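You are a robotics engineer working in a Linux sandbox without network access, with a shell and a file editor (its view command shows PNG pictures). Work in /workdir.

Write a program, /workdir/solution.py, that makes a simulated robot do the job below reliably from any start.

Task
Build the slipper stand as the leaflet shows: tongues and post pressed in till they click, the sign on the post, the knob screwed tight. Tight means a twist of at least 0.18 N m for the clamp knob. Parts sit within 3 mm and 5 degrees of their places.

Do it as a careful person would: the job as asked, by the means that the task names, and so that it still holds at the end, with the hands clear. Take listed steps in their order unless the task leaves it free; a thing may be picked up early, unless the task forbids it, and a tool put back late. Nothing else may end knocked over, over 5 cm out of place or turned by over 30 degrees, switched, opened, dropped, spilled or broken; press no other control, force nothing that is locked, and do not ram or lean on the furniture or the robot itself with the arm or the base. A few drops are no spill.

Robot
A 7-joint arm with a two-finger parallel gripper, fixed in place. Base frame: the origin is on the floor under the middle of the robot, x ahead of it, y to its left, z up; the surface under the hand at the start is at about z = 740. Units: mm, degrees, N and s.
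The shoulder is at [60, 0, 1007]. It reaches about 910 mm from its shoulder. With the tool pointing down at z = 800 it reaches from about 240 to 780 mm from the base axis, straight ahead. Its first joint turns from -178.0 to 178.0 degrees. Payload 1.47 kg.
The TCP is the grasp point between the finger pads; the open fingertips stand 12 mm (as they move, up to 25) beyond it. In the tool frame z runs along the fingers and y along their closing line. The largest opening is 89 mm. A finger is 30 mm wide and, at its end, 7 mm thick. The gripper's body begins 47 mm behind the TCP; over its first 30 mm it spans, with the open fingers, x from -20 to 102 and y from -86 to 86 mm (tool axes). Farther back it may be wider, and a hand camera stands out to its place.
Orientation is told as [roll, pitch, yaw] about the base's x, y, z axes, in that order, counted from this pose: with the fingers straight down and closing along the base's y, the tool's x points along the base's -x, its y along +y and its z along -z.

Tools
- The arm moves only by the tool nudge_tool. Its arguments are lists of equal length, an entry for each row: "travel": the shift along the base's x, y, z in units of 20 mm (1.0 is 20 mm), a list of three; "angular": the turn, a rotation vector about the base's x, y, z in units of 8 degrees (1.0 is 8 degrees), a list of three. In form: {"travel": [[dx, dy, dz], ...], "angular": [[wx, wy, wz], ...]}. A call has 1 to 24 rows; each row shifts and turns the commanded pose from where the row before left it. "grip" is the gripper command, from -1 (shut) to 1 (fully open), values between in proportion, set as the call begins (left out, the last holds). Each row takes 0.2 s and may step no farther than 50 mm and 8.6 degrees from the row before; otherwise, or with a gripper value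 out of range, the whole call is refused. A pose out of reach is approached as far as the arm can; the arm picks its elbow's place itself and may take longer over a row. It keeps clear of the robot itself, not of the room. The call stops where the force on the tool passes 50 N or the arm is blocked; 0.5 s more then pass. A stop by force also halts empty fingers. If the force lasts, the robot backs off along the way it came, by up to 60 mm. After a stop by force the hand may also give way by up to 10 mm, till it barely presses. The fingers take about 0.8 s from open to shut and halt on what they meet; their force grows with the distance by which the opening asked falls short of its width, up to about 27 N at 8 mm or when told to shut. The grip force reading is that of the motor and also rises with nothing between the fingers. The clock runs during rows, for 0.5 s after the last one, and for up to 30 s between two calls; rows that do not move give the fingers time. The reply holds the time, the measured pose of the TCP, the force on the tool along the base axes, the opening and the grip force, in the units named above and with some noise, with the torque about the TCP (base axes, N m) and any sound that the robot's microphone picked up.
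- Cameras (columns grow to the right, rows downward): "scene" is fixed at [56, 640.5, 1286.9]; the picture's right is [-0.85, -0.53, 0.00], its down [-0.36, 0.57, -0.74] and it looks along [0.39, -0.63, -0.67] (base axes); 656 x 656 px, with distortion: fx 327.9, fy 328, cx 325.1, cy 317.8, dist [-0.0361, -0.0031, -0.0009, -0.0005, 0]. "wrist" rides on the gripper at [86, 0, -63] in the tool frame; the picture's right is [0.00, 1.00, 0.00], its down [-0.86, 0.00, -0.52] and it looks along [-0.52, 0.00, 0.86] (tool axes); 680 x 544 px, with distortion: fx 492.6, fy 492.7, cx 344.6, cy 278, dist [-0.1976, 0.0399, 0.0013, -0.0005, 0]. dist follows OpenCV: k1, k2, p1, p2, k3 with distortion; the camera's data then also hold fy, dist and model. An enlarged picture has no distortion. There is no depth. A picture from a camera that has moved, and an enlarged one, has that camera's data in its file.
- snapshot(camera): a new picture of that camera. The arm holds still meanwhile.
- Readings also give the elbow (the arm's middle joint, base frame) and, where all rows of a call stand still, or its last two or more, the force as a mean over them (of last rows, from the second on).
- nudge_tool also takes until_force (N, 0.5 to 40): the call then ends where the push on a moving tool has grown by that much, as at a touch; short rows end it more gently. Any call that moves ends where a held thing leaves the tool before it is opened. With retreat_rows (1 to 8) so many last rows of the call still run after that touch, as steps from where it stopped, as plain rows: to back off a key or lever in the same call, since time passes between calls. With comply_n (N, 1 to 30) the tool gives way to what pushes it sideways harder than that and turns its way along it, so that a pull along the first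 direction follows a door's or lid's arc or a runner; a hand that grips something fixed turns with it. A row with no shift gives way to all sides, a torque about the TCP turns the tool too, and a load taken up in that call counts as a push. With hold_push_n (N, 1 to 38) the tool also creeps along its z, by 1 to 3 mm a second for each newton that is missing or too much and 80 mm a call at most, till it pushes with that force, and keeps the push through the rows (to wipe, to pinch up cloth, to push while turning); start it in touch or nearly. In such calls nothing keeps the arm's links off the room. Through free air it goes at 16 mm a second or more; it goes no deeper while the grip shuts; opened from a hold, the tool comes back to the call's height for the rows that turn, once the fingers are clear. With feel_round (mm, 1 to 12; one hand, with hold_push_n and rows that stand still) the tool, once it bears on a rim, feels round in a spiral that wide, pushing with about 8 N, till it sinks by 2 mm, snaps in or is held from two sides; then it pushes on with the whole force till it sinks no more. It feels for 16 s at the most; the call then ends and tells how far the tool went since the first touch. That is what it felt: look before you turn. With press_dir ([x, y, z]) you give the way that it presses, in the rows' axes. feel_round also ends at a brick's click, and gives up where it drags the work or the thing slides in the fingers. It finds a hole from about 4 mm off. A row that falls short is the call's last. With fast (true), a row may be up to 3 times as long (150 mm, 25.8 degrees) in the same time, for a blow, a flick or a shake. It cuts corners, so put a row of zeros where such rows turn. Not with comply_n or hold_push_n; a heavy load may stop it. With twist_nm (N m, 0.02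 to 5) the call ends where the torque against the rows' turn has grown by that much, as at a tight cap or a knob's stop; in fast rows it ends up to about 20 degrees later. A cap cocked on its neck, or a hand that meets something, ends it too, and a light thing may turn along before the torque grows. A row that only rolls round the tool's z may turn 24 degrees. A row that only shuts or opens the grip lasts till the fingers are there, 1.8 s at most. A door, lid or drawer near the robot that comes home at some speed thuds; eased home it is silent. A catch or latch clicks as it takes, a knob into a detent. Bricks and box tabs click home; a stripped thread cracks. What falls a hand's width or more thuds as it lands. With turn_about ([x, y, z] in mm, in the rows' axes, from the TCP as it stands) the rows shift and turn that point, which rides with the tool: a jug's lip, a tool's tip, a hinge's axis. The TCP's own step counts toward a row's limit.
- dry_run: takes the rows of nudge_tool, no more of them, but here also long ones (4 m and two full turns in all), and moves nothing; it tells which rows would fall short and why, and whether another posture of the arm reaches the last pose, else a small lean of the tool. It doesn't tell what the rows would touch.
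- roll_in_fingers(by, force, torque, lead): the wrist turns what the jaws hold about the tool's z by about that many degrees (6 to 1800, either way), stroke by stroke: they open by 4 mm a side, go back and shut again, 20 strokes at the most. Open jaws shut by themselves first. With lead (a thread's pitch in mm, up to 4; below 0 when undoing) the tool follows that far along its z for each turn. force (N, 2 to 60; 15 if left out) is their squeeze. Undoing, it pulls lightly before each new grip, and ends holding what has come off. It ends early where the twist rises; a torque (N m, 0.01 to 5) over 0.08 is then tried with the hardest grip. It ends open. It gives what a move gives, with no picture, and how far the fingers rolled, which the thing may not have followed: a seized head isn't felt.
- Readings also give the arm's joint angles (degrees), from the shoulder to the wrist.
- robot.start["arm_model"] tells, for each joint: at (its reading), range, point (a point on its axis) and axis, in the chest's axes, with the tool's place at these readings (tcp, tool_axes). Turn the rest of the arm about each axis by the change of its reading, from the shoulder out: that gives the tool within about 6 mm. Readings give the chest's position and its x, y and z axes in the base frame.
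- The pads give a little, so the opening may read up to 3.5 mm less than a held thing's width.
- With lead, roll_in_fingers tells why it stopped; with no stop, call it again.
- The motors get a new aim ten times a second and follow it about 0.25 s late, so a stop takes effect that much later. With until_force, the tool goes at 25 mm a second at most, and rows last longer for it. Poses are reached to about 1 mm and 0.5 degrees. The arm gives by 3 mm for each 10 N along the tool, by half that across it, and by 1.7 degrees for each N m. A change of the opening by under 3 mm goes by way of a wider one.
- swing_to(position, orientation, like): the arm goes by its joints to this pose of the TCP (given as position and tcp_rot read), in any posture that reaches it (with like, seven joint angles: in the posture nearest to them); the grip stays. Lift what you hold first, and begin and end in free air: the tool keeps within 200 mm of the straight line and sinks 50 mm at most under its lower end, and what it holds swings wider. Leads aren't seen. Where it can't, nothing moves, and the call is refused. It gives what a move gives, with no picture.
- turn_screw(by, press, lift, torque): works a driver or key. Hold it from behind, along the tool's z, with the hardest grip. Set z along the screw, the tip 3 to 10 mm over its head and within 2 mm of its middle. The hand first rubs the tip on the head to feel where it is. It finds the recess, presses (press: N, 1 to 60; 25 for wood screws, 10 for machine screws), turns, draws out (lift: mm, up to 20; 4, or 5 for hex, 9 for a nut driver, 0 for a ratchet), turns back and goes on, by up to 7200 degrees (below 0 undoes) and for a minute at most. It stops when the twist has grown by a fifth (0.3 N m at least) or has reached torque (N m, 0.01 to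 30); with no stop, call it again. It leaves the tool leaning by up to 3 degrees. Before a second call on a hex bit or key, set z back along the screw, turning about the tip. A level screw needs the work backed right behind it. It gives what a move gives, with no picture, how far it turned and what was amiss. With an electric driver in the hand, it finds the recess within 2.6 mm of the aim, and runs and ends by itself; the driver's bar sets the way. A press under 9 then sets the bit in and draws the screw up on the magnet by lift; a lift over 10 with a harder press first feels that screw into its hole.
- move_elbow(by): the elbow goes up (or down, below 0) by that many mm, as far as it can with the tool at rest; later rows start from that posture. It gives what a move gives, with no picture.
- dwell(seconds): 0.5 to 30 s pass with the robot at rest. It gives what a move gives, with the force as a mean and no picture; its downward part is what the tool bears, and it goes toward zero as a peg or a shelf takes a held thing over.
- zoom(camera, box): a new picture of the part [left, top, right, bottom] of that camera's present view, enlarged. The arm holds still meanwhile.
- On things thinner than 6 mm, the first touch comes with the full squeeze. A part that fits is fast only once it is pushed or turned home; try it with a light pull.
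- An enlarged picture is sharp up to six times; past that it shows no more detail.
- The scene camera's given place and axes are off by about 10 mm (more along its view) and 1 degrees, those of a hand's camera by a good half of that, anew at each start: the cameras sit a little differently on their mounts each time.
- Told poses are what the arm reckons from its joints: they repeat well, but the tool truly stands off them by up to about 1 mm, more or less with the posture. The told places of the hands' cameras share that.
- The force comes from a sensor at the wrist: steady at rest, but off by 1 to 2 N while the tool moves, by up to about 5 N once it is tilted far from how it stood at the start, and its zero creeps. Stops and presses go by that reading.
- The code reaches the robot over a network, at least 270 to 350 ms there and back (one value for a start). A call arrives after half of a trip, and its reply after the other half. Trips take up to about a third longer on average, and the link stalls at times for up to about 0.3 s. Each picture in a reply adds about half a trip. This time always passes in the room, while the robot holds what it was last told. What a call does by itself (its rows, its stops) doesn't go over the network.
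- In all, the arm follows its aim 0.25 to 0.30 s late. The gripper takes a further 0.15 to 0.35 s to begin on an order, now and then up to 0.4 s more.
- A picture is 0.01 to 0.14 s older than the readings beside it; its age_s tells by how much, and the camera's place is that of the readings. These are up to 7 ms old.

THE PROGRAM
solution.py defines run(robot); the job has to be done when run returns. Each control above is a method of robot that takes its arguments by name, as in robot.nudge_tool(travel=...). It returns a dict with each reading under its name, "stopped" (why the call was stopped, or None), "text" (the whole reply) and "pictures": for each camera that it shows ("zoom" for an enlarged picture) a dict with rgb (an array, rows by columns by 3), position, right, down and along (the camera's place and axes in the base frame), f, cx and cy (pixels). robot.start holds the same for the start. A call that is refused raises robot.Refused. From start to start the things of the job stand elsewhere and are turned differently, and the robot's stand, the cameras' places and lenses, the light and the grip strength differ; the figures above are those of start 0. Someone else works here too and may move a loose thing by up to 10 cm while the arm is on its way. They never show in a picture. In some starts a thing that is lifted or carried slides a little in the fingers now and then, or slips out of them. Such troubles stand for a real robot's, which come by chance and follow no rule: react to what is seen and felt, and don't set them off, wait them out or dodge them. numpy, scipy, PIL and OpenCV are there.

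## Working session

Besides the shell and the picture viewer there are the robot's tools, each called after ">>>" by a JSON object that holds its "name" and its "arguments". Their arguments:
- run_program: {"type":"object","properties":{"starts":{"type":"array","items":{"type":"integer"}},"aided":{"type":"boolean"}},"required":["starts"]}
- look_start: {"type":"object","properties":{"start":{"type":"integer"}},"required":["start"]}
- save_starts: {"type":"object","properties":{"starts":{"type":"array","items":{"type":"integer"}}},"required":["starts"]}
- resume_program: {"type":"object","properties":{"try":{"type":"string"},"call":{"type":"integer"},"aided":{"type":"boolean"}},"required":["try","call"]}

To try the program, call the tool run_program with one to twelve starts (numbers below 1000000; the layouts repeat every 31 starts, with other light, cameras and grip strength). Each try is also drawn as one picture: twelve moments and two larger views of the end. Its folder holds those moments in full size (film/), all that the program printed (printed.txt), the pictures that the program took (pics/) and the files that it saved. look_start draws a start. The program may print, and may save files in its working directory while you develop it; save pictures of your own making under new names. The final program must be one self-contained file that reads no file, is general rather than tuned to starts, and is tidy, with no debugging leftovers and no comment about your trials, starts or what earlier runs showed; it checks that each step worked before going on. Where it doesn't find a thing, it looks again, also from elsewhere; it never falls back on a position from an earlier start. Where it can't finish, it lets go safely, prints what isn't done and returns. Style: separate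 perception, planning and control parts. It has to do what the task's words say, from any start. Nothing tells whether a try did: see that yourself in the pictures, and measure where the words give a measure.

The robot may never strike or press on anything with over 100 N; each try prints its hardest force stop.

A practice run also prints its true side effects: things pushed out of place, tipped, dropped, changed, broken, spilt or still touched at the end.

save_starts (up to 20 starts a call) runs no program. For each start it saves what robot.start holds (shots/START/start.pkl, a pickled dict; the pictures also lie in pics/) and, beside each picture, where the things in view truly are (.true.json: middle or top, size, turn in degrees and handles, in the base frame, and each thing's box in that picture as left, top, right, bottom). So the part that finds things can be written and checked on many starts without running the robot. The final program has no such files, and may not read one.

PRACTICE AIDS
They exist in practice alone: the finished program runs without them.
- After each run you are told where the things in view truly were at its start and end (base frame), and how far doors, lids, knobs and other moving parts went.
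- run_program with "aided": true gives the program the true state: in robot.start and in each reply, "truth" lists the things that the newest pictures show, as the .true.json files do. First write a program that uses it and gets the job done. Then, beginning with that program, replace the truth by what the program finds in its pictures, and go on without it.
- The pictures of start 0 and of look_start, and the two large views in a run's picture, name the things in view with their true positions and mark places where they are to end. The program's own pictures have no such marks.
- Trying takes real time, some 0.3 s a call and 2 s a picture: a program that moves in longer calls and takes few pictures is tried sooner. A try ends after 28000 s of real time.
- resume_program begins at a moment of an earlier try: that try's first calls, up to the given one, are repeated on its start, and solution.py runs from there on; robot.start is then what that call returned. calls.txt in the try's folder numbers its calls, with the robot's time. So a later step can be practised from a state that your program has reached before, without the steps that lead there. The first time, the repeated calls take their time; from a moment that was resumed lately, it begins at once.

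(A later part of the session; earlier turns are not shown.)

```bash
cd /workdir; cat src/00* src/10*
```

```text
"""Builds the slipper stand: long tongues, post, short tongues, sign, clamp knob.

Perception  finds the parts by colour in the hand camera's pictures and fits their outlines.
Planning    chooses grips, spots for regripping and clear paths over a height map of the table.
Control     moves the arm and the fingers.
The job     takes the leaflet's steps in order and checks each one.

Units are mm, degrees and N. A pose is a 4 x 4 matrix in the robot's base frame.
"""
import collections
import copy
import functools
import itertools

import cv2
import numpy as np
from scipy.spatial import ConvexHull
from scipy.spatial.transform import Rotation, Slerp


# ======================================================================================
# Geometry and the shapes of the kit
# ======================================================================================

X, Y, Z = np.eye(3)
UP = Z
PAINTS = TABLE, WHITE, WOOD, PINK, BLUE, RED, OTHER, GREY, DARK = range(9)


def make_pose(axes=np.eye(3), origin=(0, 0, 0)):
    pose = np.eye(4)
    pose[:3, :3], pose[:3, 3] = axes, origin
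    return pose


def shift(x=0.0, y=0.0, z=0.0):
    return make_pose(origin=(x, y, z))


def turn(axis, angle):
    return make_pose(Rotation.from_euler(axis, angle, degrees=True).as_matrix())


def twist(step, about=np.zeros(3)):
    """The motion that turns by step[3:] (radians) about a point, then shifts by step[:3]."""
    axes = Rotation.from_rotvec(step[3:]).as_matrix()
    return make_pose(axes, about - axes @ about + step[:3])


def inverse(pose):
    return make_pose(pose[:3, :3].T, -pose[:3, :3].T @ pose[:3, 3])


def transform(pose, points):
    return np.asarray(points, float) @ pose[:3, :3].T + pose[:3, 3]


def unit(vectors):
    return vectors / (np.linalg.norm(vectors, axis=-1, keepdims=True) + 1e-12)


def bearing(vector):
    return np.degrees(np.arctan2(vector[1], vector[0]))


def gap(one, other, point=(0, 0, 0)):
    """How far a point moves, and by what angle, from one pose to another."""
    angle = Rotation.from_matrix(one[:3, :3].T @ other[:3, :3]).magnitude()
    return np.linalg.norm(transform(one, point) - transform(other, point)), np.degrees(angle)


def nearest_axis(direction):
    best = np.abs(direction).argmax()
    return np.eye(3)[best] * np.sign(direction[best])


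def box(x, y, z):
    """Corners of a box; a side is given as its two ends or as a size centred on zero."""
    sides = [side if np.ndim(side) else (-side / 2, side / 2) for side in (x, y, z)]
    return np.array(list(itertools.product(*sides)), float)


def prism(radius, z, sides):
    angles = (np.arange(sides) + 0.5) * 2 * np.pi / sides
    return np.array([[radius * np.cos(a), radius * np.sin(a), h] for a in angles for h in z])


def spread(start, end, spacing):
    """Evenly spaced points along a line, clear of its ends."""
    count = max(1, int(np.linalg.norm(end - start) / spacing))
    return start + np.outer((np.arange(count) + 0.5) / count, end - start)


class Solid:
    """A convex piece with points along its edges and the two face normals at each."""

    def __init__(self, corners, paints=(), bevel=0.0, spacing=3.0):
        self.corners, self.paints, self.bevel = corners, paints, bevel
        hull = ConvexHull(corners)
        self.planes = np.unique(hull.equations.round(6), axis=0)
        rows = []
        for face, neighbours in enumerate(hull.neighbors):
            for other in neighbours[neighbours > face]:
                normals = hull.equations[[face, other], :3]
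                if normals[0] @ normals[1] < 0.9999:
                    start, end = corners[np.intersect1d(hull.simplices[face], hull.simplices[other])]
                    rows += [[point, unit(end - start), *normals] for point in spread(start, end, spacing)]
        self.edges = np.array(rows)

    def outline(self, eye):
        """Points of the silhouette as seen from eye, with their outward normals."""
        point, along, left, right = self.edges.transpose(1, 0, 2)
        sight = eye - point
        keep = (sight * left).sum(1) * (sight * right).sum(1) < 0
        corner = ((left + right) / (1 + (left * right).sum(1))[:, None])[keep]
        out = unit(np.cross(along[keep], sight[keep]))
        jut = (out * corner).sum(1, keepdims=True)
        out = out * np.sign(jut)
        return point[keep] - self.bevel * (np.abs(jut) - 1) * out, along[keep], out

    def crossings(self, eye, points, margin=0.0):
        """Where the rays from eye to points enter and leave this piece, grown by margin; 1 is at the points."""
        at_eye = self.planes[:, :3] @ eye + self.planes[:, 3] - margin
        slope = (points - eye) @ self.planes[:, :3].T
        crossing = -at_eye / np.where(np.abs(slope) < 1e-9, 1e-9, slope)
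        return np.where(slope < 0, crossing, 0).max(1), np.where(slope >= 0, crossing, np.inf).min(1)

    def hides(self, eye, points, margin):
        enters, leaves = self.crossings(eye, points, margin)
        return enters < np.minimum(leaves, 1)


class Mark:
    """A rectangle on a face that looks along +z or +-y: a socket's mouth or a label."""

    def __init__(self, centre, size, normal, paints):
        self.paints, self.normal = paints, np.array(normal, float)
        first = np.array([1.0, 0.0, 0.0])
        second = np.cross(self.normal, first)
        self.corners = np.array([np.add(centre, a * first * size[0] / 2 + b * second * size[1] / 2)
                                 for a, b in ((-1, -1), (1, -1), (1, 1), (-1, 1))])
        rows = []
        for start, end in zip(self.corners, np.roll(self.corners, -1, axis=0)):
            along = unit(end - start)
            rows += [[point, along, np.cross(along, self.normal)]
                     for point in spread(start + along, end - along, 2.0 if max(size) < 50 else 4.0)]
        self.edges = np.array(rows)

    def outline(self, eye):
        sight = unit(eye - self.corners.mean(0))
        return self.edges[:len(self.edges) if sight @ self.normal > 0.2 else 0].transpose(1, 0, 2)


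class Shape:
    """A part. Its x runs across it and its z points up once it is mounted.

    It looks alike when turned about z by period. Its rests are the ways to lay it down: the first is the
    one it is mounted from, and each of the others is a step away from an earlier one.
    """

    def __init__(self, name, solids, rests, marks=(), period=180):
        self.name, self.solids, self.marks = name, solids, marks
        self.paints = solids[0].paints
        self.corners = np.vstack([solid.corners for solid in solids])
        self.size = np.ptp(self.corners, axis=0)
        self.middle = self.corners.min(0) + self.size / 2
        self.skin = np.vstack([self.corners] + [solid.edges[::3, 0] for solid in solids])
        self.rests, self.alike = rests, [turn('z', angle) for angle in range(0, 360, period)]


def tongue_shape(name, paint, length, width, tenon):
    radius, foot = width / 2, tenon / 2 + 4
    half = [(foot, TENON), (radius, TENON + 0.55 * (length - TENON))]
    half += [(radius * np.cos(a), length - radius + radius * np.sin(a)) for a in np.radians(range(0, 91, 15))]
    blade = np.unique(np.round([[side * x, y, z] for x, z in half for side in (-1, 1) for y in (-6, 6)], 6), axis=0)
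    solids = [Solid(blade, (paint,), 1.2), Solid(box(tenon, 12, (0, TENON)), (WOOD,), 1.2, 2.0)]
    return Shape(name, solids, rests=(FLAT, *TOPPLING, ON_EDGE))


TENON = 16.0
UPRIGHT, INVERTED, FLAT, ON_EDGE = np.eye(4), turn('x', 180), turn('x', -90), turn('y', 90)
TOPPLING = [FLAT @ turn('z', lean) for lean in (38, -38)]

LONG_SOCKETS = [(-66.0, 42.0), (66.0, 42.0)]
SHORT_SOCKETS = [(-66.0, -42.0), (66.0, -42.0)]
BASE = Shape('base', [Solid(box(240, 150, (-26, 0)), (WOOD, PINK), 1.2, 5.0)], rests=(UPRIGHT,), marks=[
    Mark((0, -64, 0), (200, 14), UP, (PINK, WHITE)),
    Mark((0, 0, -0.5), (18.8, 12.8), UP, (DARK,)),
    *[Mark((x, y, -0.5), (30.8, 12.8), UP, (DARK,)) for x, y in LONG_SOCKETS],
    *[Mark((x, y, -0.5), (20.8, 12.8), UP, (DARK,)) for x, y in SHORT_SOCKETS]])
LONG = tongue_shape('long tongue', BLUE, 181.0, 52.0, 30.0)
SHORT = tongue_shape('short tongue', PINK, 131.0, 44.0, 20.0)
POST = Shape('post', rests=(FLAT, *TOPPLING, ON_EDGE), solids=[
    Solid(box(24, 18, (TENON, 206)), (WOOD,), 1.2),
    Solid(box(18, 12, (0, TENON)), (WOOD,), 1.2, 2.0),
    Solid(box(14, 10, (206, 239)), (WOOD,), 0.3, 2.0),
    Solid(prism(2.9, (239, 253), 12))])
SIGN = Shape('sign', rests=(UPRIGHT, ON_EDGE, FLAT, INVERTED),
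             solids=[Solid(box(110, 24, (0, 36)), (WHITE, GREY, RED, PINK), 1.0)],
             marks=[Mark((0, 0, 35.5), (15, 11), UP, (DARK,)), Mark((0, 0, 0.5), (15, 11), -UP, (DARK,))])
KNOB = Shape('knob', rests=(UPRIGHT, FLAT, INVERTED), period=30, solids=[
    Solid(np.vstack([prism(15.4, (15.5, 26.5), 12), prism(13.9, (14, 28), 12)]), (DARK, GREY), 0.0, 2.0),
    Solid(prism(11.0, (0, 14), 24), (DARK, GREY), 1.2, 2.0)])

ORDER, PLUGS = (LONG, LONG, POST, SHORT, SHORT, SIGN, KNOB), (LONG, POST, SHORT)
SIGN_ON_POST, KNOB_ON_POST = shift(z=206), shift(z=242)
SEATS = [shift(x, y, -TENON) for x, y in (*LONG_SOCKETS, (0, 0), *SHORT_SOCKETS)]
SEATS += [SEATS[2] @ SIGN_ON_POST, SEATS[2] @ KNOB_ON_POST]
THREAD_LENGTH, THREAD_PITCH, TIGHT = 6.0, 1.0, 0.25


def resting(shape, rest, level):
    """The shape in one of its rests, its middle over the origin and its length along x."""
    spans = np.ptp(transform(rest, shape.corners), axis=0)
    pose = turn('z', 90 if spans[1] > spans[0] + 5 else 0) @ rest
    middle = transform(pose, shape.middle)
    return shift(-middle[0], -middle[1], level - transform(pose, shape.corners)[:, 2].min()) @ pose


def laid_flat(shape, pose, level):
    """The pose that a part settles into when it is let go at this pose."""
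    down = max((turned[:3, :3] @ nearest_axis(-turned[2, :3]) for turned in pose @ np.array(shape.alike)), key=lambda d: -d[2])
    pose = twist(np.r_[0, 0, 0, Rotation.align_vectors([-UP], [down])[0].as_rotvec()], transform(pose, shape.middle)) @ pose
    return shift(z=level - transform(pose, shape.corners)[:, 2].min()) @ pose


# ======================================================================================
# The hand
# ======================================================================================

FULL_OPENING = 88.8
CAMERA_IN_TOOL = make_pose(np.column_stack([[0, 1, 0], [-0.8557, 0, -0.5175], [-0.5175, 0, 0.8557]]), (86, 0, -63))


def fingertip(opening):
    """How far the fingertips stand beyond the TCP: they swing out as they shut."""
    return np.sqrt(55.0 ** 2 - (opening / 2 - 9) ** 2) - 29.9


def finger_boxes(opening):
    """Both fingers, from tip to knuckle, as boxes in the tool frame."""
    steps = [(30, 0, 7, 0, 16), (30, 0, 14, 16, 36), (28, -1, 23, 36, 52), (16, 5, 34, 48, 62), (14, 10, 43, 60, 92)]
    tip, half = fingertip(opening), opening / 2
    return [box(width, (side * (half + inner), side * (half + outer)), (tip - high, tip - low))
            for side in (-1, 1) for width, inner, outer, low, high in steps]


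def palm_boxes():
    """The gripper's body, the box on its back and the camera with its bracket."""
    return [box(44, 100, (-75, -47)), box(60, 108, (-110, -75)), box(78, 108, (-155, -110)),
            box((-60, -30), 42, (-130, -78)), box((72, 112), 32, (-92, -52)), box((35, 85), 14, (-128, -82))]cat: 'src/00*': No such file or directory
```

```bash
cd /workdir; sed -n 1,300p src/20_perception.py
```

```text
# ======================================================================================
# Perception
# ======================================================================================

# Each paint as (log red/green, log blue/green), counted from the table's own colour.
TINTS = [(TABLE, (0.0, 0.0)), (WHITE, (0.18, 0.03)), (WOOD, (0.36, -0.21)), (WOOD, (0.39, -0.31)),
         (WOOD, (0.55, -0.5)), (PINK, (0.84, 0.3)), (PINK, (0.55, 0.2)), (BLUE, (-0.1, 0.34)), (BLUE, (-0.33, 0.45)),
         (BLUE, (-0.5, 0.5)), (RED, (1.35, 0.05)), (RED, (0.8, -0.05)), (WHITE, (0.11, 0.22)), (OTHER, (-0.35, 0.95)),
         (OTHER, (0.9, -0.9)), (OTHER, (0.3, -1.0)), (OTHER, (-0.7, -0.3))]

# How far a fit may stray, in mm along and degrees about the axes that it is given.
ON_TABLE = (10, 10, 0.05, 0.02, 0.02, 10)
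FREELY = (10, 10, 10, 10, 10, 10)
IN_HAND = (5, 0.5, 5, 1.5, 6, 1.5)
ARM_ERROR = (0.7, 0.7, 0.7, 0.12, 0.12, 0.12)


def tint_of(image):
    smooth = cv2.GaussianBlur(image, (0, 0), 1.2) + 2
    return np.log(smooth[..., [0, 2]] / smooth[..., 1:2]), smooth.mean(2)


def sample(image, at, how=cv2.INTER_LINEAR):
    at = at.astype(np.float32)
    return cv2.remap(image, at[..., 0], at[..., 1], how)


def disc(radius):
    size = 2 * int(round(radius)) + 1
    return cv2.getStructuringElement(cv2.MORPH_ELLIPSE, (size, size))


def grow(mask, radius):
    return cv2.dilate(mask.astype(np.uint8), disc(radius)) > 0


class Camera:
    """What is learnt about the hand camera in this run: its true seat and the table's colour."""

    def __init__(self):
        self.mount = np.eye(4)
        self.table_tint = None

    @property
    def calibrated(self):
        return not np.allclose(self.mount, np.eye(4))

    def learn_colours(self, pictures):
        tints = np.vstack([tint_of(p['rgb'].astype(np.float32))[0][::3, ::3].reshape(-1, 2) for p in pictures])
        counts, reds, blues = np.histogram2d(*tints.T, bins=80, range=[[-0.8, 0.8]] * 2)
        red, blue = np.unravel_index(cv2.GaussianBlur(counts, (0, 0), 1).argmax(), counts.shape)
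        near = np.linalg.norm(tints - (reds[red] + 0.01, blues[blue] + 0.01), axis=1) < 0.08
        self.table_tint = np.median(tints[near], axis=0).astype(np.float32)


class View:
    """A picture without its distortion, each pixel labelled with its paint."""

    def __init__(self, camera, picture, tool, opening):
        self.camera, self.tool, self.opening = camera, tool, opening
        axes = np.column_stack([picture['right'], picture['down'], picture['along']])
        self.told = make_pose(Rotation.from_matrix(axes).as_matrix(), picture['position'])
        self.focal = picture['f']
        self._undistort(picture)
        self._label()
        self.mask_fingers()

    def mask_fingers(self):
        fingers = self.mask([transform(self.tool, corners) for corners in finger_boxes(self.opening)])
        self.usable = self.inside & ~grow(fingers, 7 if self.camera.calibrated else 45)

    def mask_load(self, things):
        self.usable &= ~self.cover(things, 25)
        return self

    def _undistort(self, picture):
        height, width = picture['rgb'].shape[:2]
        lens = np.array([[picture['f'], 0, picture['cx']], [0, picture.get('fy', picture['f']), picture['cy']], [0, 0, 1]])
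        self.centre = np.array([picture['cx'] + 70, picture['cy'] + 50])
        ideal = np.array([[self.focal, 0, self.centre[0]], [0, self.focal, self.centre[1]], [0, 0, 1]])
        dist = np.array(picture.get('dist', np.zeros(5)), float)
        x, y = cv2.initUndistortRectifyMap(lens, dist, None, ideal, (width + 140, height + 100), cv2.CV_32FC1)
        self.image = cv2.remap(picture['rgb'], x, y, cv2.INTER_CUBIC, borderMode=cv2.BORDER_REPLICATE).astype(np.float32)
        self.inside = (x > 2) & (x < width - 3) & (y > 2) & (y < height - 3)

    def _label(self):
        tint, light = tint_of(self.image)
        tint -= self.camera.table_tint
        distances = np.array([(tint[..., 0] - a) ** 2 + (tint[..., 1] - b) ** 2 for _, (a, b) in TINTS])
        self.labels = np.array([paint for paint, _ in TINTS], np.uint8)[distances.argmin(0)]
        table = light[(self.labels == TABLE) & self.inside]
        self.level = np.percentile(table if len(table) > 5000 else light[self.inside], 60)
        limit = np.array([0.33, 0.48, 0.38, 0.25, 0.2, 0.15, 0.4])[self.labels]
        self.labels[(self.labels == WHITE) & (light < 0.9 * self.level)] = GREY
        self.labels[light < limit * self.level] = DARK

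    @property
    def pose(self):
        return self.told @ self.camera.mount

    @property
    def eye(self):
        return self.pose[:3, 3]

    def project(self, points):
        """Pixels of points, and their depths."""
        seen = transform(inverse(self.pose), points)
        depth = np.maximum(seen[..., 2], 1.0)
        return self.focal * seen[..., :2] / depth[..., None] + self.centre, depth

    def rays(self, pixels):
        return np.column_stack([(pixels - self.centre) / self.focal, np.ones(len(pixels))]) @ self.pose[:3, :3].T

    def on_level(self, pixels, z):
        rays = self.rays(pixels)
        return self.eye + rays * ((z - self.eye[2]) / np.minimum(rays[:, 2], -0.05))[:, None]

    def shows(self, points):
        pixels, depth = self.project(points)
        return (sample(self.usable.view(np.uint8), pixels[None], cv2.INTER_NEAREST)[0] > 0) & (depth > 20)

    def mask(self, hulls):
        """The pixels covered by convex bodies, each given by its corners."""
        canvas = np.zeros(self.labels.shape, np.uint8)
        for corners in hulls:
            pixels, depth = self.project(corners)
            if (depth > 10).sum() > 2:
                outline = cv2.convexHull((np.clip(pixels[depth > 10], -2e4, 2e4) * 8).astype(np.int32))
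                cv2.fillConvexPoly(canvas, outline, 1, shift=3)
        return canvas > 0

    def cover(self, things, margin=0):
        """The pixels covered by (shape, pose) pairs, grown by margin pixels."""
        return grow(self.mask([transform(pose, solid.corners) for shape, pose in things for solid in shape.solids]), margin)

    def paints(self, paints):
        return cv2.LUT(self.labels, np.isin(np.arange(256), paints).astype(np.uint8)) > 0

    def depths(self, shape, pose):
        """How far away a shape's surface is at each pixel; infinite beside it."""
        depths, back = np.full(self.labels.shape, np.inf, np.float32), inverse(pose)
        for solid in shape.solids:
            rows, columns = np.nonzero(self.mask([transform(pose, solid.corners)]))
            ahead = transform(back, self.eye + self.rays(np.column_stack([columns, rows])))
            depths[rows, columns] = np.minimum(depths[rows, columns], solid.crossings(transform(back, self.eye), ahead)[0])
        return depths


class Backdrop:
    """What the known things account for in a view: their depths, and which pixels they leave fresh."""

    def __init__(self, view, things):
        self.view, self.things = view, []
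        self.depths = np.full(view.labels.shape, np.inf, np.float32)
        self.fresh, self.outlines = view.usable.copy(), np.zeros_like(view.usable)
        for thing in things:
            self.add(*thing)

    def add(self, shape, pose):
        view = self.view
        self.things.append((shape, pose))
        self.depths = np.minimum(self.depths, view.depths(shape, pose))
        for piece in (*shape.solids, *shape.marks):
            mask = view.mask([transform(pose, piece.corners)])
            if mask.any():
                wider = grow(mask, 4)
                self.fresh &= ~(wider & view.paints((WOOD,) if piece in BASE.solids else (*piece.paints, DARK, GREY)))
                self.outlines |= wider & grow(~mask, 4)


class Edges:
    """A shape's visible outline in one view, matched to the nearest likely edges of the picture."""

    def __init__(self, view, shape, pose, others, reach):
        self.view = view
        self._visible_outline(shape, pose, others)
        if len(self.points):
            self._search(reach)
        else:
            self.offset = self.scale = self.found = np.zeros(0)

    def _visible_outline(self, shape, pose, others):
        eye = transform(inverse(pose), self.view.eye)
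        rows, paints, self.total = [], [], 0
        for piece in [*shape.solids, *shape.marks]:
            if not piece.paints:
                continue
            point, along, out = piece.outline(eye)
            keep = np.ones(len(point), bool)
            if piece in shape.solids:
                for solid in shape.solids:
                    if solid is not piece:
                        beyond = 40 * unit(point - eye) * (shape is KNOB)
                        keep &= ~solid.hides(eye, point + 0.5 * out + beyond, 0.3)
            self.total += keep.sum()
            rows.append(np.stack([point, point + along, point + out], axis=1)[keep])
            paints.append(np.tile(np.isin(PAINTS, piece.paints), (keep.sum(), 1)))
        rows, paints = transform(pose, np.vstack(rows)), np.vstack(paints)
        keep = self.view.shows(rows[:, 0]) if len(rows) else np.zeros(0, bool)
        for other, place in others:
            back = inverse(place)
            for solid in other.solids:
                keep &= ~solid.hides(transform(back, self.view.eye), transform(back, rows[:, 0]), 1.5)
        pixels, depth = self.view.project(rows[keep])
        self.points, self.paints, self.pixels = rows[keep, 0], paints[keep], pixels[:, 0]
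        self.scale = self.view.focal / depth[:, 0]
        self.tangent = unit(pixels[:, 1] - pixels[:, 0])
        normal = self.tangent[:, ::-1] * (1, -1)
        self.normal = normal * np.sign(((pixels[:, 2] - pixels[:, 0]) * normal).sum(1, keepdims=True))

    def _search(self, reach):
        """Along each normal, the sharpest step that has the piece's paint on its inner side."""
        limit = np.maximum(reach * self.scale, 2.0)
        half = int(2 * min(limit.max(), 70)) + 7
        steps = np.arange(-half, half + 1) / 2
        line = self.pixels[:, None] + self.normal[:, None] * steps[:, None]
        colour = sum(sample(self.view.image, line + self.tangent[:, None] * side) for side in (-2, -1, 0, 1, 2)) / 5
        contrast = np.linalg.norm(colour[:, 8:-4] - colour[:, 4:-8], axis=2) / self.view.level
        rows = np.arange(len(line))
        painted = self.paints[rows[:, None], sample(self.view.labels, line, cv2.INTER_NEAREST)].astype(float)
        usable = sample(self.view.usable.view(np.uint8), line, cv2.INTER_NEAREST) > 0
        inside, outside = (painted[:, :-12] + painted[:, 2:-10]) / 2, (painted[:, 12:] + painted[:, 10:-2]) / 2
        steps = steps[6:-6]
        merit = np.sqrt(contrast) * (0.2 + inside * (1 - 0.7 * outside)) * np.exp(-0.5 * (steps / limit[:, None]) ** 2)
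        peak = (contrast[:, 1:-1] >= contrast[:, 2:]) & (contrast[:, 1:-1] > contrast[:, :-2])
        merit = (merit * usable[:, 6:-6] * (np.abs(steps) <= limit[:, None]))[:, 1:-1] * peak
        best = merit.argmax(1) + 1
        before, top, after = (contrast[rows, best + k] for k in (-1, 0, 1))
        self.offset = steps[best] + 0.25 * np.clip((after - before) / (2 * top - before - after + 1e-9), -1, 1)
        self.found = (merit.max(1) > 0) * np.clip((top - 0.04) / 0.08, 0, 1)

    def gradient(self):
        """How each offset answers to a shift of its point in the base frame."""
        slant = (self.normal * (self.pixels - self.view.centre)).sum(1, keepdims=True) / self.view.focal
        return np.hstack([self.normal, -slant]) * self.scale[:, None] @ self.view.pose[:3, :3].T

    def jacobian(self, about):
        gradient = self.gradient()
        return np.hstack([gradient, np.cross(self.points - about, gradient)])

    def weights(self, reach):
        """Robust weights, eased because neighbouring points share their errors."""
        width = np.maximum(0.35 * reach * self.scale, 0.7)
        return self.found / (1 + (self.offset / width) ** 2) ** 2 / (0.25 + (0.25 * self.scale) ** 2) / 6

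    def agreeing(self):
        return ((np.abs(self.offset) < np.maximum(0.7 * self.scale, 1.2)) * self.found).sum()


class Fit:
    """A pose with how well the pictures bear it out."""

    def __init__(self, pose, edges):
        self.pose = pose
        count = sum(len(e.points) for e in edges)
        self.seen = count / max(1, sum(e.total for e in edges))
        self.agreement = sum(e.agreeing() for e in edges) / max(count, 12)


def stiffness(freedom, axes):
    both = np.kron(np.eye(2), axes)
    return both @ np.diag(np.r_[freedom[:3], np.radians(freedom[3:])] ** -2.0) @ both.T


def narrowing(reach):
    """Search ranges that shrink from reach down to a millimetre."""
    return np.geomspace(reach, 1.0, 3 + int(2 * np.log2(reach)))


def fit_pose(shape, guess, views, freedom, others=(), reach=5.0, axes=np.eye(3), about=None):
    """Moves a shape from its guessed pose till its outline lies on the edges in the views."""
    about = transform(guess, shape.middle) if about is None else about
    prior, step = stiffness(freedom, axes), np.zeros(6)
    for span in narrowing(reach):
        system, target = prior.copy(), -prior @ step
        for view in views:
            edges = Edges(view, shape, twist(step, about) @ guess, others, span)
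            if len(edges.points):
                jacobian = edges.jacobian(about + step[:3])
                weighted = jacobian.T * edges.weights(span)
                system += weighted @ jacobian
                target += weighted @ edges.offset
        step += np.linalg.solve(system, target)
    pose = twist(step, about) @ guess
    return Fit(pose, [Edges(view, shape, pose, others, 1.5) for view in views])


def calibrate(camera, base, views):
    """Finds the camera's seat on the hand together with the base's pose, from views near and far.

    Each view may be off by the arm's own small error. Returns the pose and how many views bore it out.
    """
    prior = np.zeros((12, 12))
    prior[:6, :6] = stiffness((20, 20, 5, 0.02, 0.02, 20), np.eye(3))
    prior[6:, 6:] = stiffness((6, 6, 9, 0.7, 0.7, 0.7), np.eye(3))
    step, about = np.zeros(12), base[:3, 3]
    camera.mount = np.eye(4)
    for reach in (12.0, 4.0, 2.0):
        system, target, good = prior.copy(), -prior @ step, 0
        pose = twist(step[:6], about) @ base
```

```bash
cd /workdir; sed -n 301,600p src/20_perception.py; cat src/30_world.py
```

```text
        for view in views:
            rough = fit_pose(BASE, pose, [view], (10, 10, 6, 0.5, 0.5, 3), reach=reach)
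            if rough.seen < 0.2 or rough.agreement < 0.7:
                continue
            edges = Edges(view, BASE, rough.pose, (), 1.2)
            drift = transform(pose @ inverse(rough.pose), edges.points) - edges.points
            on_arm = -edges.jacobian(view.eye) @ np.kron(np.eye(2), view.pose[:3, :3])
            jacobian = np.column_stack([on_arm, edges.jacobian(about), on_arm, edges.offset - (edges.gradient() * drift).sum(1)])
            normal = jacobian.T * edges.weights(1.2) @ jacobian
            normal = normal[6:, 6:] - normal[6:, :6] @ np.linalg.solve(normal[:6, :6] + stiffness(ARM_ERROR, np.eye(3)), normal[:6, 6:])
            system, target, good = system + normal[:12, :12], target + normal[:12, 12], good + 1
        step += np.linalg.solve(system, target)
        camera.mount = twist(step[6:])
    for view in views:
        view.mask_fingers()
    return twist(step[:6], about) @ base, good


def overlap(backdrop, shape, pose):
    """How well a shape matches the patch of its paint that it lies on (1 is perfect), and how much of it shows."""
    view = backdrop.view
    depths = view.depths(shape, pose)
    body = np.isfinite(depths)
    showing = body & view.usable & ~grow(body & (backdrop.depths < depths - 2), 2)
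    painted = np.zeros_like(body)
    for solid in shape.solids:
        painted |= view.mask([transform(pose, solid.corners)]) & view.paints(solid.paints or PAINTS[1:])
    for mark in shape.marks:
        painted |= view.mask([transform(pose, mark.corners)]) & (view.labels != TABLE)
    scale = view.focal / np.linalg.norm(transform(pose, shape.middle) - view.eye)
    rim = (cv2.distanceTransform((~body).astype(np.uint8), cv2.DIST_L2, 3) < 6 * scale) & ~body
    spill = rim & backdrop.fresh & view.paints(shape.paints)
    in_frame = np.mean(np.abs(view.project(transform(pose, shape.skin))[0] / view.centre - 1).max(1) < 1)
    return (painted & showing).sum() / max(1, (showing | spill).sum()), in_frame * showing.sum() / max(1, body.sum())


def paint_match(backdrops, shape, pose):
    """The overlap in several views, each weighted by how much of the shape it shows; None if they hardly do."""
    matches, shares = np.transpose([overlap(backdrop, shape, pose) for backdrop in backdrops])
    return np.average(matches, weights=shares ** 2) if shares.max() > 0.25 else None


def patches(backdrop, paints):
    """The outlines of the fresh patches of these paints."""
    mask = (backdrop.view.paints(paints) & backdrop.fresh).astype(np.uint8)
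    mask = cv2.morphologyEx(cv2.morphologyEx(mask, cv2.MORPH_OPEN, disc(1)), cv2.MORPH_CLOSE, disc(2))
    mask = cv2.morphologyEx(mask, cv2.MORPH_OPEN, disc(3))
    contours = cv2.findContours(mask, cv2.RETR_EXTERNAL, cv2.CHAIN_APPROX_NONE)[0]
    return [contour[:, 0].astype(float) for contour in contours if len(contour) > 30]


def footprint(points):
    """Centre, length, width and bearing of the least rectangle round some points."""
    centre, (length, width), angle = cv2.minAreaRect(points[:, :2].astype(np.float32))
    return (np.array(centre), length, width, angle) if length >= width else (np.array(centre), width, length, angle + 90)


def find_base(views, level):
    """A rough pose for the base: where its plan, a wooden board with a pink strip, best matches the views."""
    cell, corner, top = 4.0, np.array([100.0, -800.0]), level + BASE.size[2]
    grid = np.dstack([*(np.indices((230, 400)) * cell + corner[:, None, None]), np.full((230, 400), top)])
    votes = np.zeros((3, 230, 400), np.float32)
    for view in views:
        pixels, depth = view.project(grid)
        seen = sample(np.where(view.usable, view.labels, OTHER).astype(np.uint8) + 1, pixels, cv2.INTER_NEAREST)
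        votes += [(seen == paint + 1) & (depth > 20) for paint in (TABLE, WOOD, PINK)]
    table, wood, pink = votes / np.maximum(votes.sum(0), 1)
    around = np.moveaxis(np.indices((85, 85)) - 42, 0, -1) * cell
    best = (0.45, None)
    for heading in range(0, 360, 4):
        x, y = np.moveaxis(around @ turn('z', heading)[:2, :2], -1, 0)
        strip, board = (np.abs(x) < 100) & (np.abs(y + 64) < 7), (np.abs(x) < 120) & (np.abs(y) < 75)
        rim = (np.abs(x) < 135) & (np.abs(y) < 90) & ~board
        match = sum(cv2.filter2D(image, -1, (weight * zone / zone.sum()).astype(np.float32), borderType=cv2.BORDER_CONSTANT)
                    for image, zone, weight in ((wood - table, board & ~strip, 0.6), (table - wood, rim, 0.25), (pink, strip, 0.25)))
        if match.max() > best[0]:
            place = np.array(np.unravel_index(match.argmax(), match.shape)) * cell + corner
            best = (match.max(), shift(*place, top) @ turn('z', heading))
    return best[1]


def part_guesses(backdrop, shape, level):
    """Poses for a part in its usual rest, from patches that look about as large as it would there."""
    view, lying = backdrop.view, resting(shape, shape.rests[0], level)
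    z = transform(lying, shape.middle)[2]
    painted = np.vstack([solid.corners for solid in shape.solids if solid.paints == shape.paints])
    for pixels in patches(backdrop, shape.paints):
        centre, length, width, angle = footprint(view.on_level(pixels, z))
        if length > 1.5 * shape.size.max() + 30 or np.hypot(*centre) > 1100:
            continue
        for flip in (0, 15) if shape is KNOB else (0, 180):
            pose = shift(*centre) @ turn('z', angle + flip) @ lying
            model = footprint(view.on_level(view.project(transform(pose, painted))[0], z))
            if 0.75 < length / model[1] < 1.25 and 0.6 < width / model[2] < 1.5:
                yield shift(*(centre - model[0])) @ pose


def distinct(shape, poses, spacing):
    """The poses whose middles are apart from those of all earlier ones."""
    kept = []
    for pose in poses:
        if all(gap(pose, other, shape.middle)[0] > spacing for other in kept):
            kept.append(pose)
    return kept


def detect(backdrops, shape, level):
    """All places where the views show this shape whole and in its usual rest on the table, the surest first."""
    def shows(backdrop, pose):
        return backdrop.view.shows(transform(pose, shape.corners)).all()

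    poses, others = [], backdrops[0].things
    for backdrop in backdrops:
        for guess in part_guesses(backdrop, shape, level):
            fit = fit_pose(shape, guess, [backdrop.view], ON_TABLE, others, reach=7.0)
            new = all(gap(fit.pose, pose)[0] > 4 or gap(fit.pose, pose)[1] > 20 for pose in poses)
            if new and shows(backdrop, fit.pose) and fit.seen > 0.55 and fit.agreement > 0.5:
                if overlap(backdrop, shape, fit.pose)[0] > 0.65:
                    poses.append(fit.pose)
    rated = []
    for pose in poses:
        showing = [backdrop for backdrop in backdrops if shows(backdrop, pose)]
        fit = fit_pose(shape, pose, [backdrop.view for backdrop in showing], ON_TABLE, others, reach=3.0)
        rated.append(((paint_match(showing, shape, fit.pose) or 0) + 0.5 * fit.agreement, fit.pose))
    return distinct(shape, [pose for _, pose in sorted(rated, key=lambda entry: -entry[0])], 35)


class Search:
    """Finds a part that may lie or lean in any way.

    Random poses climb towards where the part's edges fall on fresh paint and on edges of the pictures,
    and where something bears it.
    """

    def __init__(self, shape, backdrops, world):
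        self.shape, self.backdrops, self.world = shape, backdrops, world
        self.ground, self.random = world.ground(), np.random.default_rng(0)
        solids = [solid for solid in shape.solids if solid.paints]
        palette = sorted({solid.paints for solid in solids})
        points = np.vstack([solid.edges[:, 0] for solid in solids]) - shape.middle
        layers = np.concatenate([[palette.index(solid.paints)] * len(solid.edges) for solid in solids])
        chosen = self.random.choice(len(points), 80, replace=False)
        self.points, self.layers = points[chosen].astype(np.float32), layers[chosen]
        self.sharp = [np.dstack([self._evidence(backdrop, paints) for paints in palette]) for backdrop in backdrops]

    @staticmethod
    def _evidence(backdrop, paints):
        view = backdrop.view
        painted = view.paints(paints)
        smooth = cv2.GaussianBlur(view.image, (0, 0), 1.2) / view.level
        slope = np.sqrt(sum(cv2.Sobel(smooth, -1, *order, scale=0.125) ** 2 for order in ((1, 0), (0, 1))).sum(2))
        edge = np.clip(slope / 0.04 - 0.3, 0, 1) * ~backdrop.outlines
        near_fresh, near = grow(painted & backdrop.fresh, 2), grow(painted, 2)
        return np.where(near, 0.15 + 0.6 * near_fresh + 0.6 * edge, -1).astype(np.float32)

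    def _blurred(self, blur):
        return [cv2.GaussianBlur(image, (0, 0), blur).reshape(image.shape) for image in self.sharp]

    def _bodies(self, turns, places):
        return self.points @ turns.transpose(0, 2, 1).astype(np.float32) + places[:, None].astype(np.float32)

    def _clearance(self, bodies):
        return (bodies[..., 2] - self.ground[self.world.index(bodies)]).min(1)

    def _score(self, turns, places, evidence):
        bodies = self._bodies(turns, places)
        total, count = 0.0, 0.7 * len(self.points)
        for backdrop, image in zip(self.backdrops, evidence):
            pixels, depth = backdrop.view.project(bodies)
            at = tuple(np.clip(pixels[..., 1 - k] + 0.5, 0, image.shape[k] - 1).astype(int) for k in (0, 1))
            showing = backdrop.view.usable[at] & (depth < backdrop.depths[at] + 4)
            total, count = total + (image[(*at, self.layers)] * showing).sum(1), count + showing.sum(1)
        clearance = self._clearance(bodies)
        return total / count - 0.008 * np.minimum(np.abs(clearance), 15) + 0.02 * np.minimum(clearance + 3, 0)

    def _seeds(self, count):
        """Random poses that stand on the ground and cover a pixel of the part's paint."""
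        random, world, spots = self.random, self.world, []
        on_table = grow(np.isin(world.cells, (world.FREE, world.HIDDEN)), 15)
        for backdrop in self.backdrops:
            view = backdrop.view
            painted = cv2.erode((view.paints(self.shape.paints) & view.usable).astype(np.uint8), disc(2)) > 0
            painted &= backdrop.fresh | (random.random(painted.shape) < 0.05)
            pixels = np.argwhere(painted)[:, ::-1]
            pixels = pixels[on_table[world.index(view.on_level(pixels, world.level))]]
            spots.append(np.hstack([np.tile(view.eye, (len(pixels), 1)), view.rays(pixels)]))
        spots = np.vstack(spots)
        if not len(spots):
            return np.zeros((0, 3, 3)), np.zeros((0, 3))
        eyes, rays = np.split(random.choice(spots, count), 2, axis=1)
        faces = Rotation.from_matrix(np.array([UPRIGHT, INVERTED, FLAT, FLAT, ON_EDGE])[random.integers(5, size=count), :3, :3])
        angles = np.column_stack([random.uniform(0, 360, count), random.exponential(18, count), random.uniform(0, 360, count)])
        turns = (Rotation.from_euler('zxz', angles, degrees=True) * faces).as_matrix()
        bodies = self._bodies(turns, np.zeros((count, 3)))
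        anchors = bodies[np.arange(count)[:, None], random.integers(len(self.points), size=(count, 2))].mean(1)
        z = world.level + random.uniform(0, 26, count) + anchors[:, 2] - bodies[..., 2].min(1)
        places = eyes + rays * ((z - eyes[:, 2]) / np.minimum(rays[:, 2], -0.05))[:, None] - anchors
        places[:, 2] -= self._clearance(self._bodies(turns, places))
        return turns, places

    def candidates(self):
        """Poses that match the views, best first, each with its score."""
        turns, places = self._seeds(30000)
        if not len(turns):
            return []
        levers = np.sqrt((self.points ** 2).sum(1).mean() - (self.points ** 2).mean(0))
        for blur, keep, strides in ((5.0, 160, np.geomspace(9, 3, 14)), (1.5, 50, np.geomspace(3, 0.4, 20))):
            evidence = self._blurred(blur)
            best = np.argsort(-self._score(turns, places, evidence))[:keep]
            turns, places = turns[best], places[best]
            for stride in strides:
                noise = self.random.normal(0, stride, (keep, 14, 6)) * (self.random.random((keep, 14, 6)) < 0.5)
                noise[:, 0] = 0
                turns = np.repeat(turns, 14, axis=0) @ Rotation.from_rotvec(noise[..., 3:].reshape(-1, 3) / levers).as_matrix()
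                places = (places[:, None] + noise[..., :3]).reshape(-1, 3)
                scores = self._score(turns, places, evidence)
                best = scores.reshape(keep, 14).argmax(1) + 14 * np.arange(keep)
                turns, places, scores = turns[best], places[best], scores[best]
        return [(scores[i], make_pose(turns[i], places[i]) @ shift(*-self.shape.middle)) for i in np.argsort(-scores)]

    def best_pose(self, hints=()):
        """The pose that the views bear out best, or None. hints are further poses worth trying."""
        shape, views, others = self.shape, [backdrop.view for backdrop in self.backdrops], self.backdrops[0].things
        guesses = []
        for _, pose in self.candidates():
            if all(unlike(shape, pose, other) for other in guesses) and len(guesses) < 6:
                guesses.append(pose)
        rated, evidence = [], self._blurred(1.0)
        for guess in [*guesses, *hints]:
            fits = [(fit_pose(shape, guess, views, FREELY, others, reach=3.0), 0.0)]
            flat = laid_flat(shape, fits[0][0].pose, self.ground[self.world.index(transform(guess, shape.middle))])
            if np.abs(transform(flat, shape.corners) - transform(fits[0][0].pose, shape.corners)).max() < 7:
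                fits.append((fit_pose(shape, flat, views, ON_TABLE, others, reach=3.0), 0.06))
            for fit, favour in fits:
                match = paint_match(self.backdrops, shape, fit.pose) or 0
                score = self._score(fit.pose[None, :3, :3], transform(fit.pose, shape.middle)[None], evidence)[0]
                if match > 0.65 and fit.agreement > 0.4:
                    rated.append((match + score + 0.5 * fit.agreement + favour, fit.pose))
        return max(rated, key=lambda entry: entry[0])[1] if rated else None


def unlike(shape, one, other):
    """Whether two poses of a part differ by more than a fit would mend."""
    corners = transform(other, shape.corners)
    return all(np.abs(transform(one @ alike, shape.corners) - corners).max() > 6 for alike in shape.alike)


def word_upright(backdrops, pose):
    """Whether the sign's word stands upright at this pose: its middle, the two Ps, is heavier at the top."""
    x, z = np.meshgrid(np.arange(-36, 36, 0.5), np.arange(6, 30, 0.5))
    verdict = 0.0
    for backdrop, side in itertools.product(backdrops, (1, -1)):
        view, face = backdrop.view, transform(pose, np.dstack([x, np.full_like(x, side * SIGN.size[1] / 2), z]))
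        facing = side * pose[:3, 1] @ unit(view.eye - face.mean((0, 1)))
        pixels, depth = view.project(face)
        if facing > 0.15 and view.shows(face.reshape(-1, 3)).all():
            showing = sample(backdrop.depths, pixels, cv2.INTER_NEAREST) > depth
            green = sample(view.image, pixels)[..., 1]
            ink = (green > np.mean(np.percentile(green, (20, 90)))) & showing
            middle, ends = ink & (np.abs(x) < 8), ink & (np.abs(x) >= 8)
            if middle.any() and ends.any():
                verdict += facing * showing[np.abs(x) < 8].mean() ** 3 * (z[middle].mean() - z[ends].mean())
    return verdict >= 0
class Part:
    """One piece of the kit: lying at a pose, held, mounted at a seat on the base, or lost near some place."""

    def __init__(self, shape):
        self.shape, self.pose, self.seat, self.lost_near = shape, None, None, None

    def lose(self, last_pose):
        self.pose, self.seat, self.lost_near = None, None, transform(last_pose, self.shape.middle)


class World:
    """What the pictures have shown: the base, the parts, and which cells of the table are free."""

    CELL, CORNER, CELLS = 2.0, np.array([100.0, -860.0]), (480, 860)
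    UNSEEN, FREE, HIDDEN, TAKEN = range(4)

    def __init__(self, level):
        self.level = level
        self.base = None
        self.parts = [Part(shape) for shape in ORDER]
        self.cells = np.full(self.CELLS, self.UNSEEN, np.uint8)

    def pose_of(self, part):
        return part.pose if part.seat is None else self.base @ part.seat

    def mounted(self, shape):
        return [part for part in self.parts if part.shape is shape and part.seat is not None]

    def loose(self, shape):
        return [part for part in self.parts if part.shape is shape and part.seat is None]

    def free_seats(self, shape):
        """Where a part of this shape may go, in each of the turns that look alike."""
        if shape in (SIGN, KNOB):
            seats = [post.seat @ (SIGN_ON_POST if shape is SIGN else KNOB_ON_POST) for post in self.mounted(POST)]
        else:
            seats = [seat for seat, owner in zip(SEATS, ORDER)
                     if owner is shape and all(gap(seat, part.seat)[0] > 5 for part in self.mounted(shape))]
        return [seat @ alike for seat in seats for alike in shape.alike]

    def seat_at(self, shape, pose, distance, angle):
        """The free seat that a part at this pose is so near to, or None."""
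        for seat in self.free_seats(shape):
            if np.less(gap(self.base @ seat, pose), (distance, angle)).all():
                return seat
        return None

    def things(self, but=()):
        """Shapes and poses of the base and of all parts whose place is known."""
        known = [(BASE, self.base)] if self.base is not None and BASE not in but else []
        return known + [(part.shape, self.pose_of(part)) for part in self.parts
                        if part not in but and self.pose_of(part) is not None]

    def just_before(self, part):
        """The world as it will be when a part's turn has come, and that part's double in it."""
        later = copy.copy(self)
        later.parts = [copy.copy(other) for other in self.parts]
        double = later.parts[self.parts.index(part)]
        for other, seat in zip(later.parts, SEATS):
            if other is not double and ORDER.index(other.shape) <= ORDER.index(part.shape):
                other.pose, other.seat = None, seat
        return later, double

    def index(self, points):
        cell = ((points[..., :2] - self.CORNER) / self.CELL + 0.5).astype(int)
        return np.clip(cell[..., 0], 0, self.CELLS[0] - 1), np.clip(cell[..., 1], 0, self.CELLS[1] - 1)

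    def map_table(self, views, in_hand=()):
        """A cell is free if any view shows the table there, and taken if they show a strange thing."""
        grid = np.dstack([*(np.indices(self.CELLS) * self.CELL + self.CORNER[:, None, None]),
                          np.full(self.CELLS, self.level)])
        free, strange, hidden = np.zeros((3, *self.CELLS), bool)
        for view in views:
            pixels, depth = view.project(grid)
            sorts = np.where(view.labels == TABLE, self.FREE, self.TAKEN).astype(np.uint8)
            sorts[view.cover(self.things(), 9) & (view.labels != TABLE)] = self.HIDDEN
            sorts[~view.usable | view.cover(in_hand, 25)] = self.UNSEEN
            steep = np.linalg.norm(grid[..., :2] - view.eye[:2], axis=2) < 1.3 * (view.eye[2] - self.level)
            seen = sample(sorts, pixels, cv2.INTER_NEAREST) * (steep & (depth > 20))
            free |= seen == self.FREE
            strange |= seen == self.TAKEN
            hidden |= seen == self.HIDDEN
        strange_wide = cv2.morphologyEx((strange & ~free).astype(np.uint8), cv2.MORPH_OPEN, disc(2)) > 0
        self.cells[(hidden | strange) & (self.cells == self.UNSEEN)] = self.HIDDEN
        self.cells[hidden & (self.stamp(np.zeros(self.CELLS), self.things(), margin=16) > 0)] = self.HIDDEN
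        self.cells[strange_wide] = self.TAKEN
        self.cells[free] = self.FREE

    def stamp(self, heights, things, margin=0):
        for shape, pose in things:
            for solid in shape.solids:
                corners = transform(pose, solid.corners)
                cells = (corners[:, 1::-1] - self.CORNER[::-1]) / self.CELL
                patch = np.zeros(self.CELLS, np.uint8)
                cv2.fillConvexPoly(patch, cv2.convexHull((cells * 8).astype(np.int32)), 1, shift=3)
                patch = grow(patch, margin / self.CELL)
                heights[patch] = np.maximum(heights[patch], corners[:, 2].max())
        return heights

    def ground(self):
        """The top of what a fallen part can lie on: the table, the base and the other loose parts."""
        things = self.things(but=[part for part in self.parts if part.seat is not None])
        return cv2.erode(self.stamp(np.full(self.CELLS, self.level, np.float32), things), disc(1))

    def heights(self, but=()):
        """The top of whatever stands on each cell.

        Small strange things count as low. Large ones and unseen ground count as rising steeply away
        from the robot, as a leaning leaflet does.
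        """
        blocked = np.isin(self.cells, (self.UNSEEN, self.TAKEN))
        _, numbers, stats, _ = cv2.connectedComponentsWithStats(blocked.astype(np.uint8), connectivity=4)
        large = blocked & (stats[:, cv2.CC_STAT_AREA] * self.CELL ** 2 > 12000)[numbers]
        rows = np.arange(self.CELLS[0])[:, None]
        last_open = np.maximum.accumulate(np.where(blocked, -1, rows), axis=0)
        rise = np.where(last_open < 0, 0, 1.6 * self.CELL * (rows - last_open)) * large
        rise[:, blocked.all(0)] = 450
        heights = (self.level + blocked * 30 + np.minimum(rise, 450)).astype(np.float32)
        return self.stamp(heights, self.things(but))

    def room(self, but=()):
        """For each cell, the distance to the nearest one that isn't bare table."""
        bare = self.stamp(np.zeros(self.CELLS, np.float32), self.things(but)) == 0
        bare &= np.isin(self.cells, (self.FREE, self.HIDDEN))
        return cv2.distanceTransform(bare.astype(np.uint8), cv2.DIST_L2, 5) * self.CELL
```

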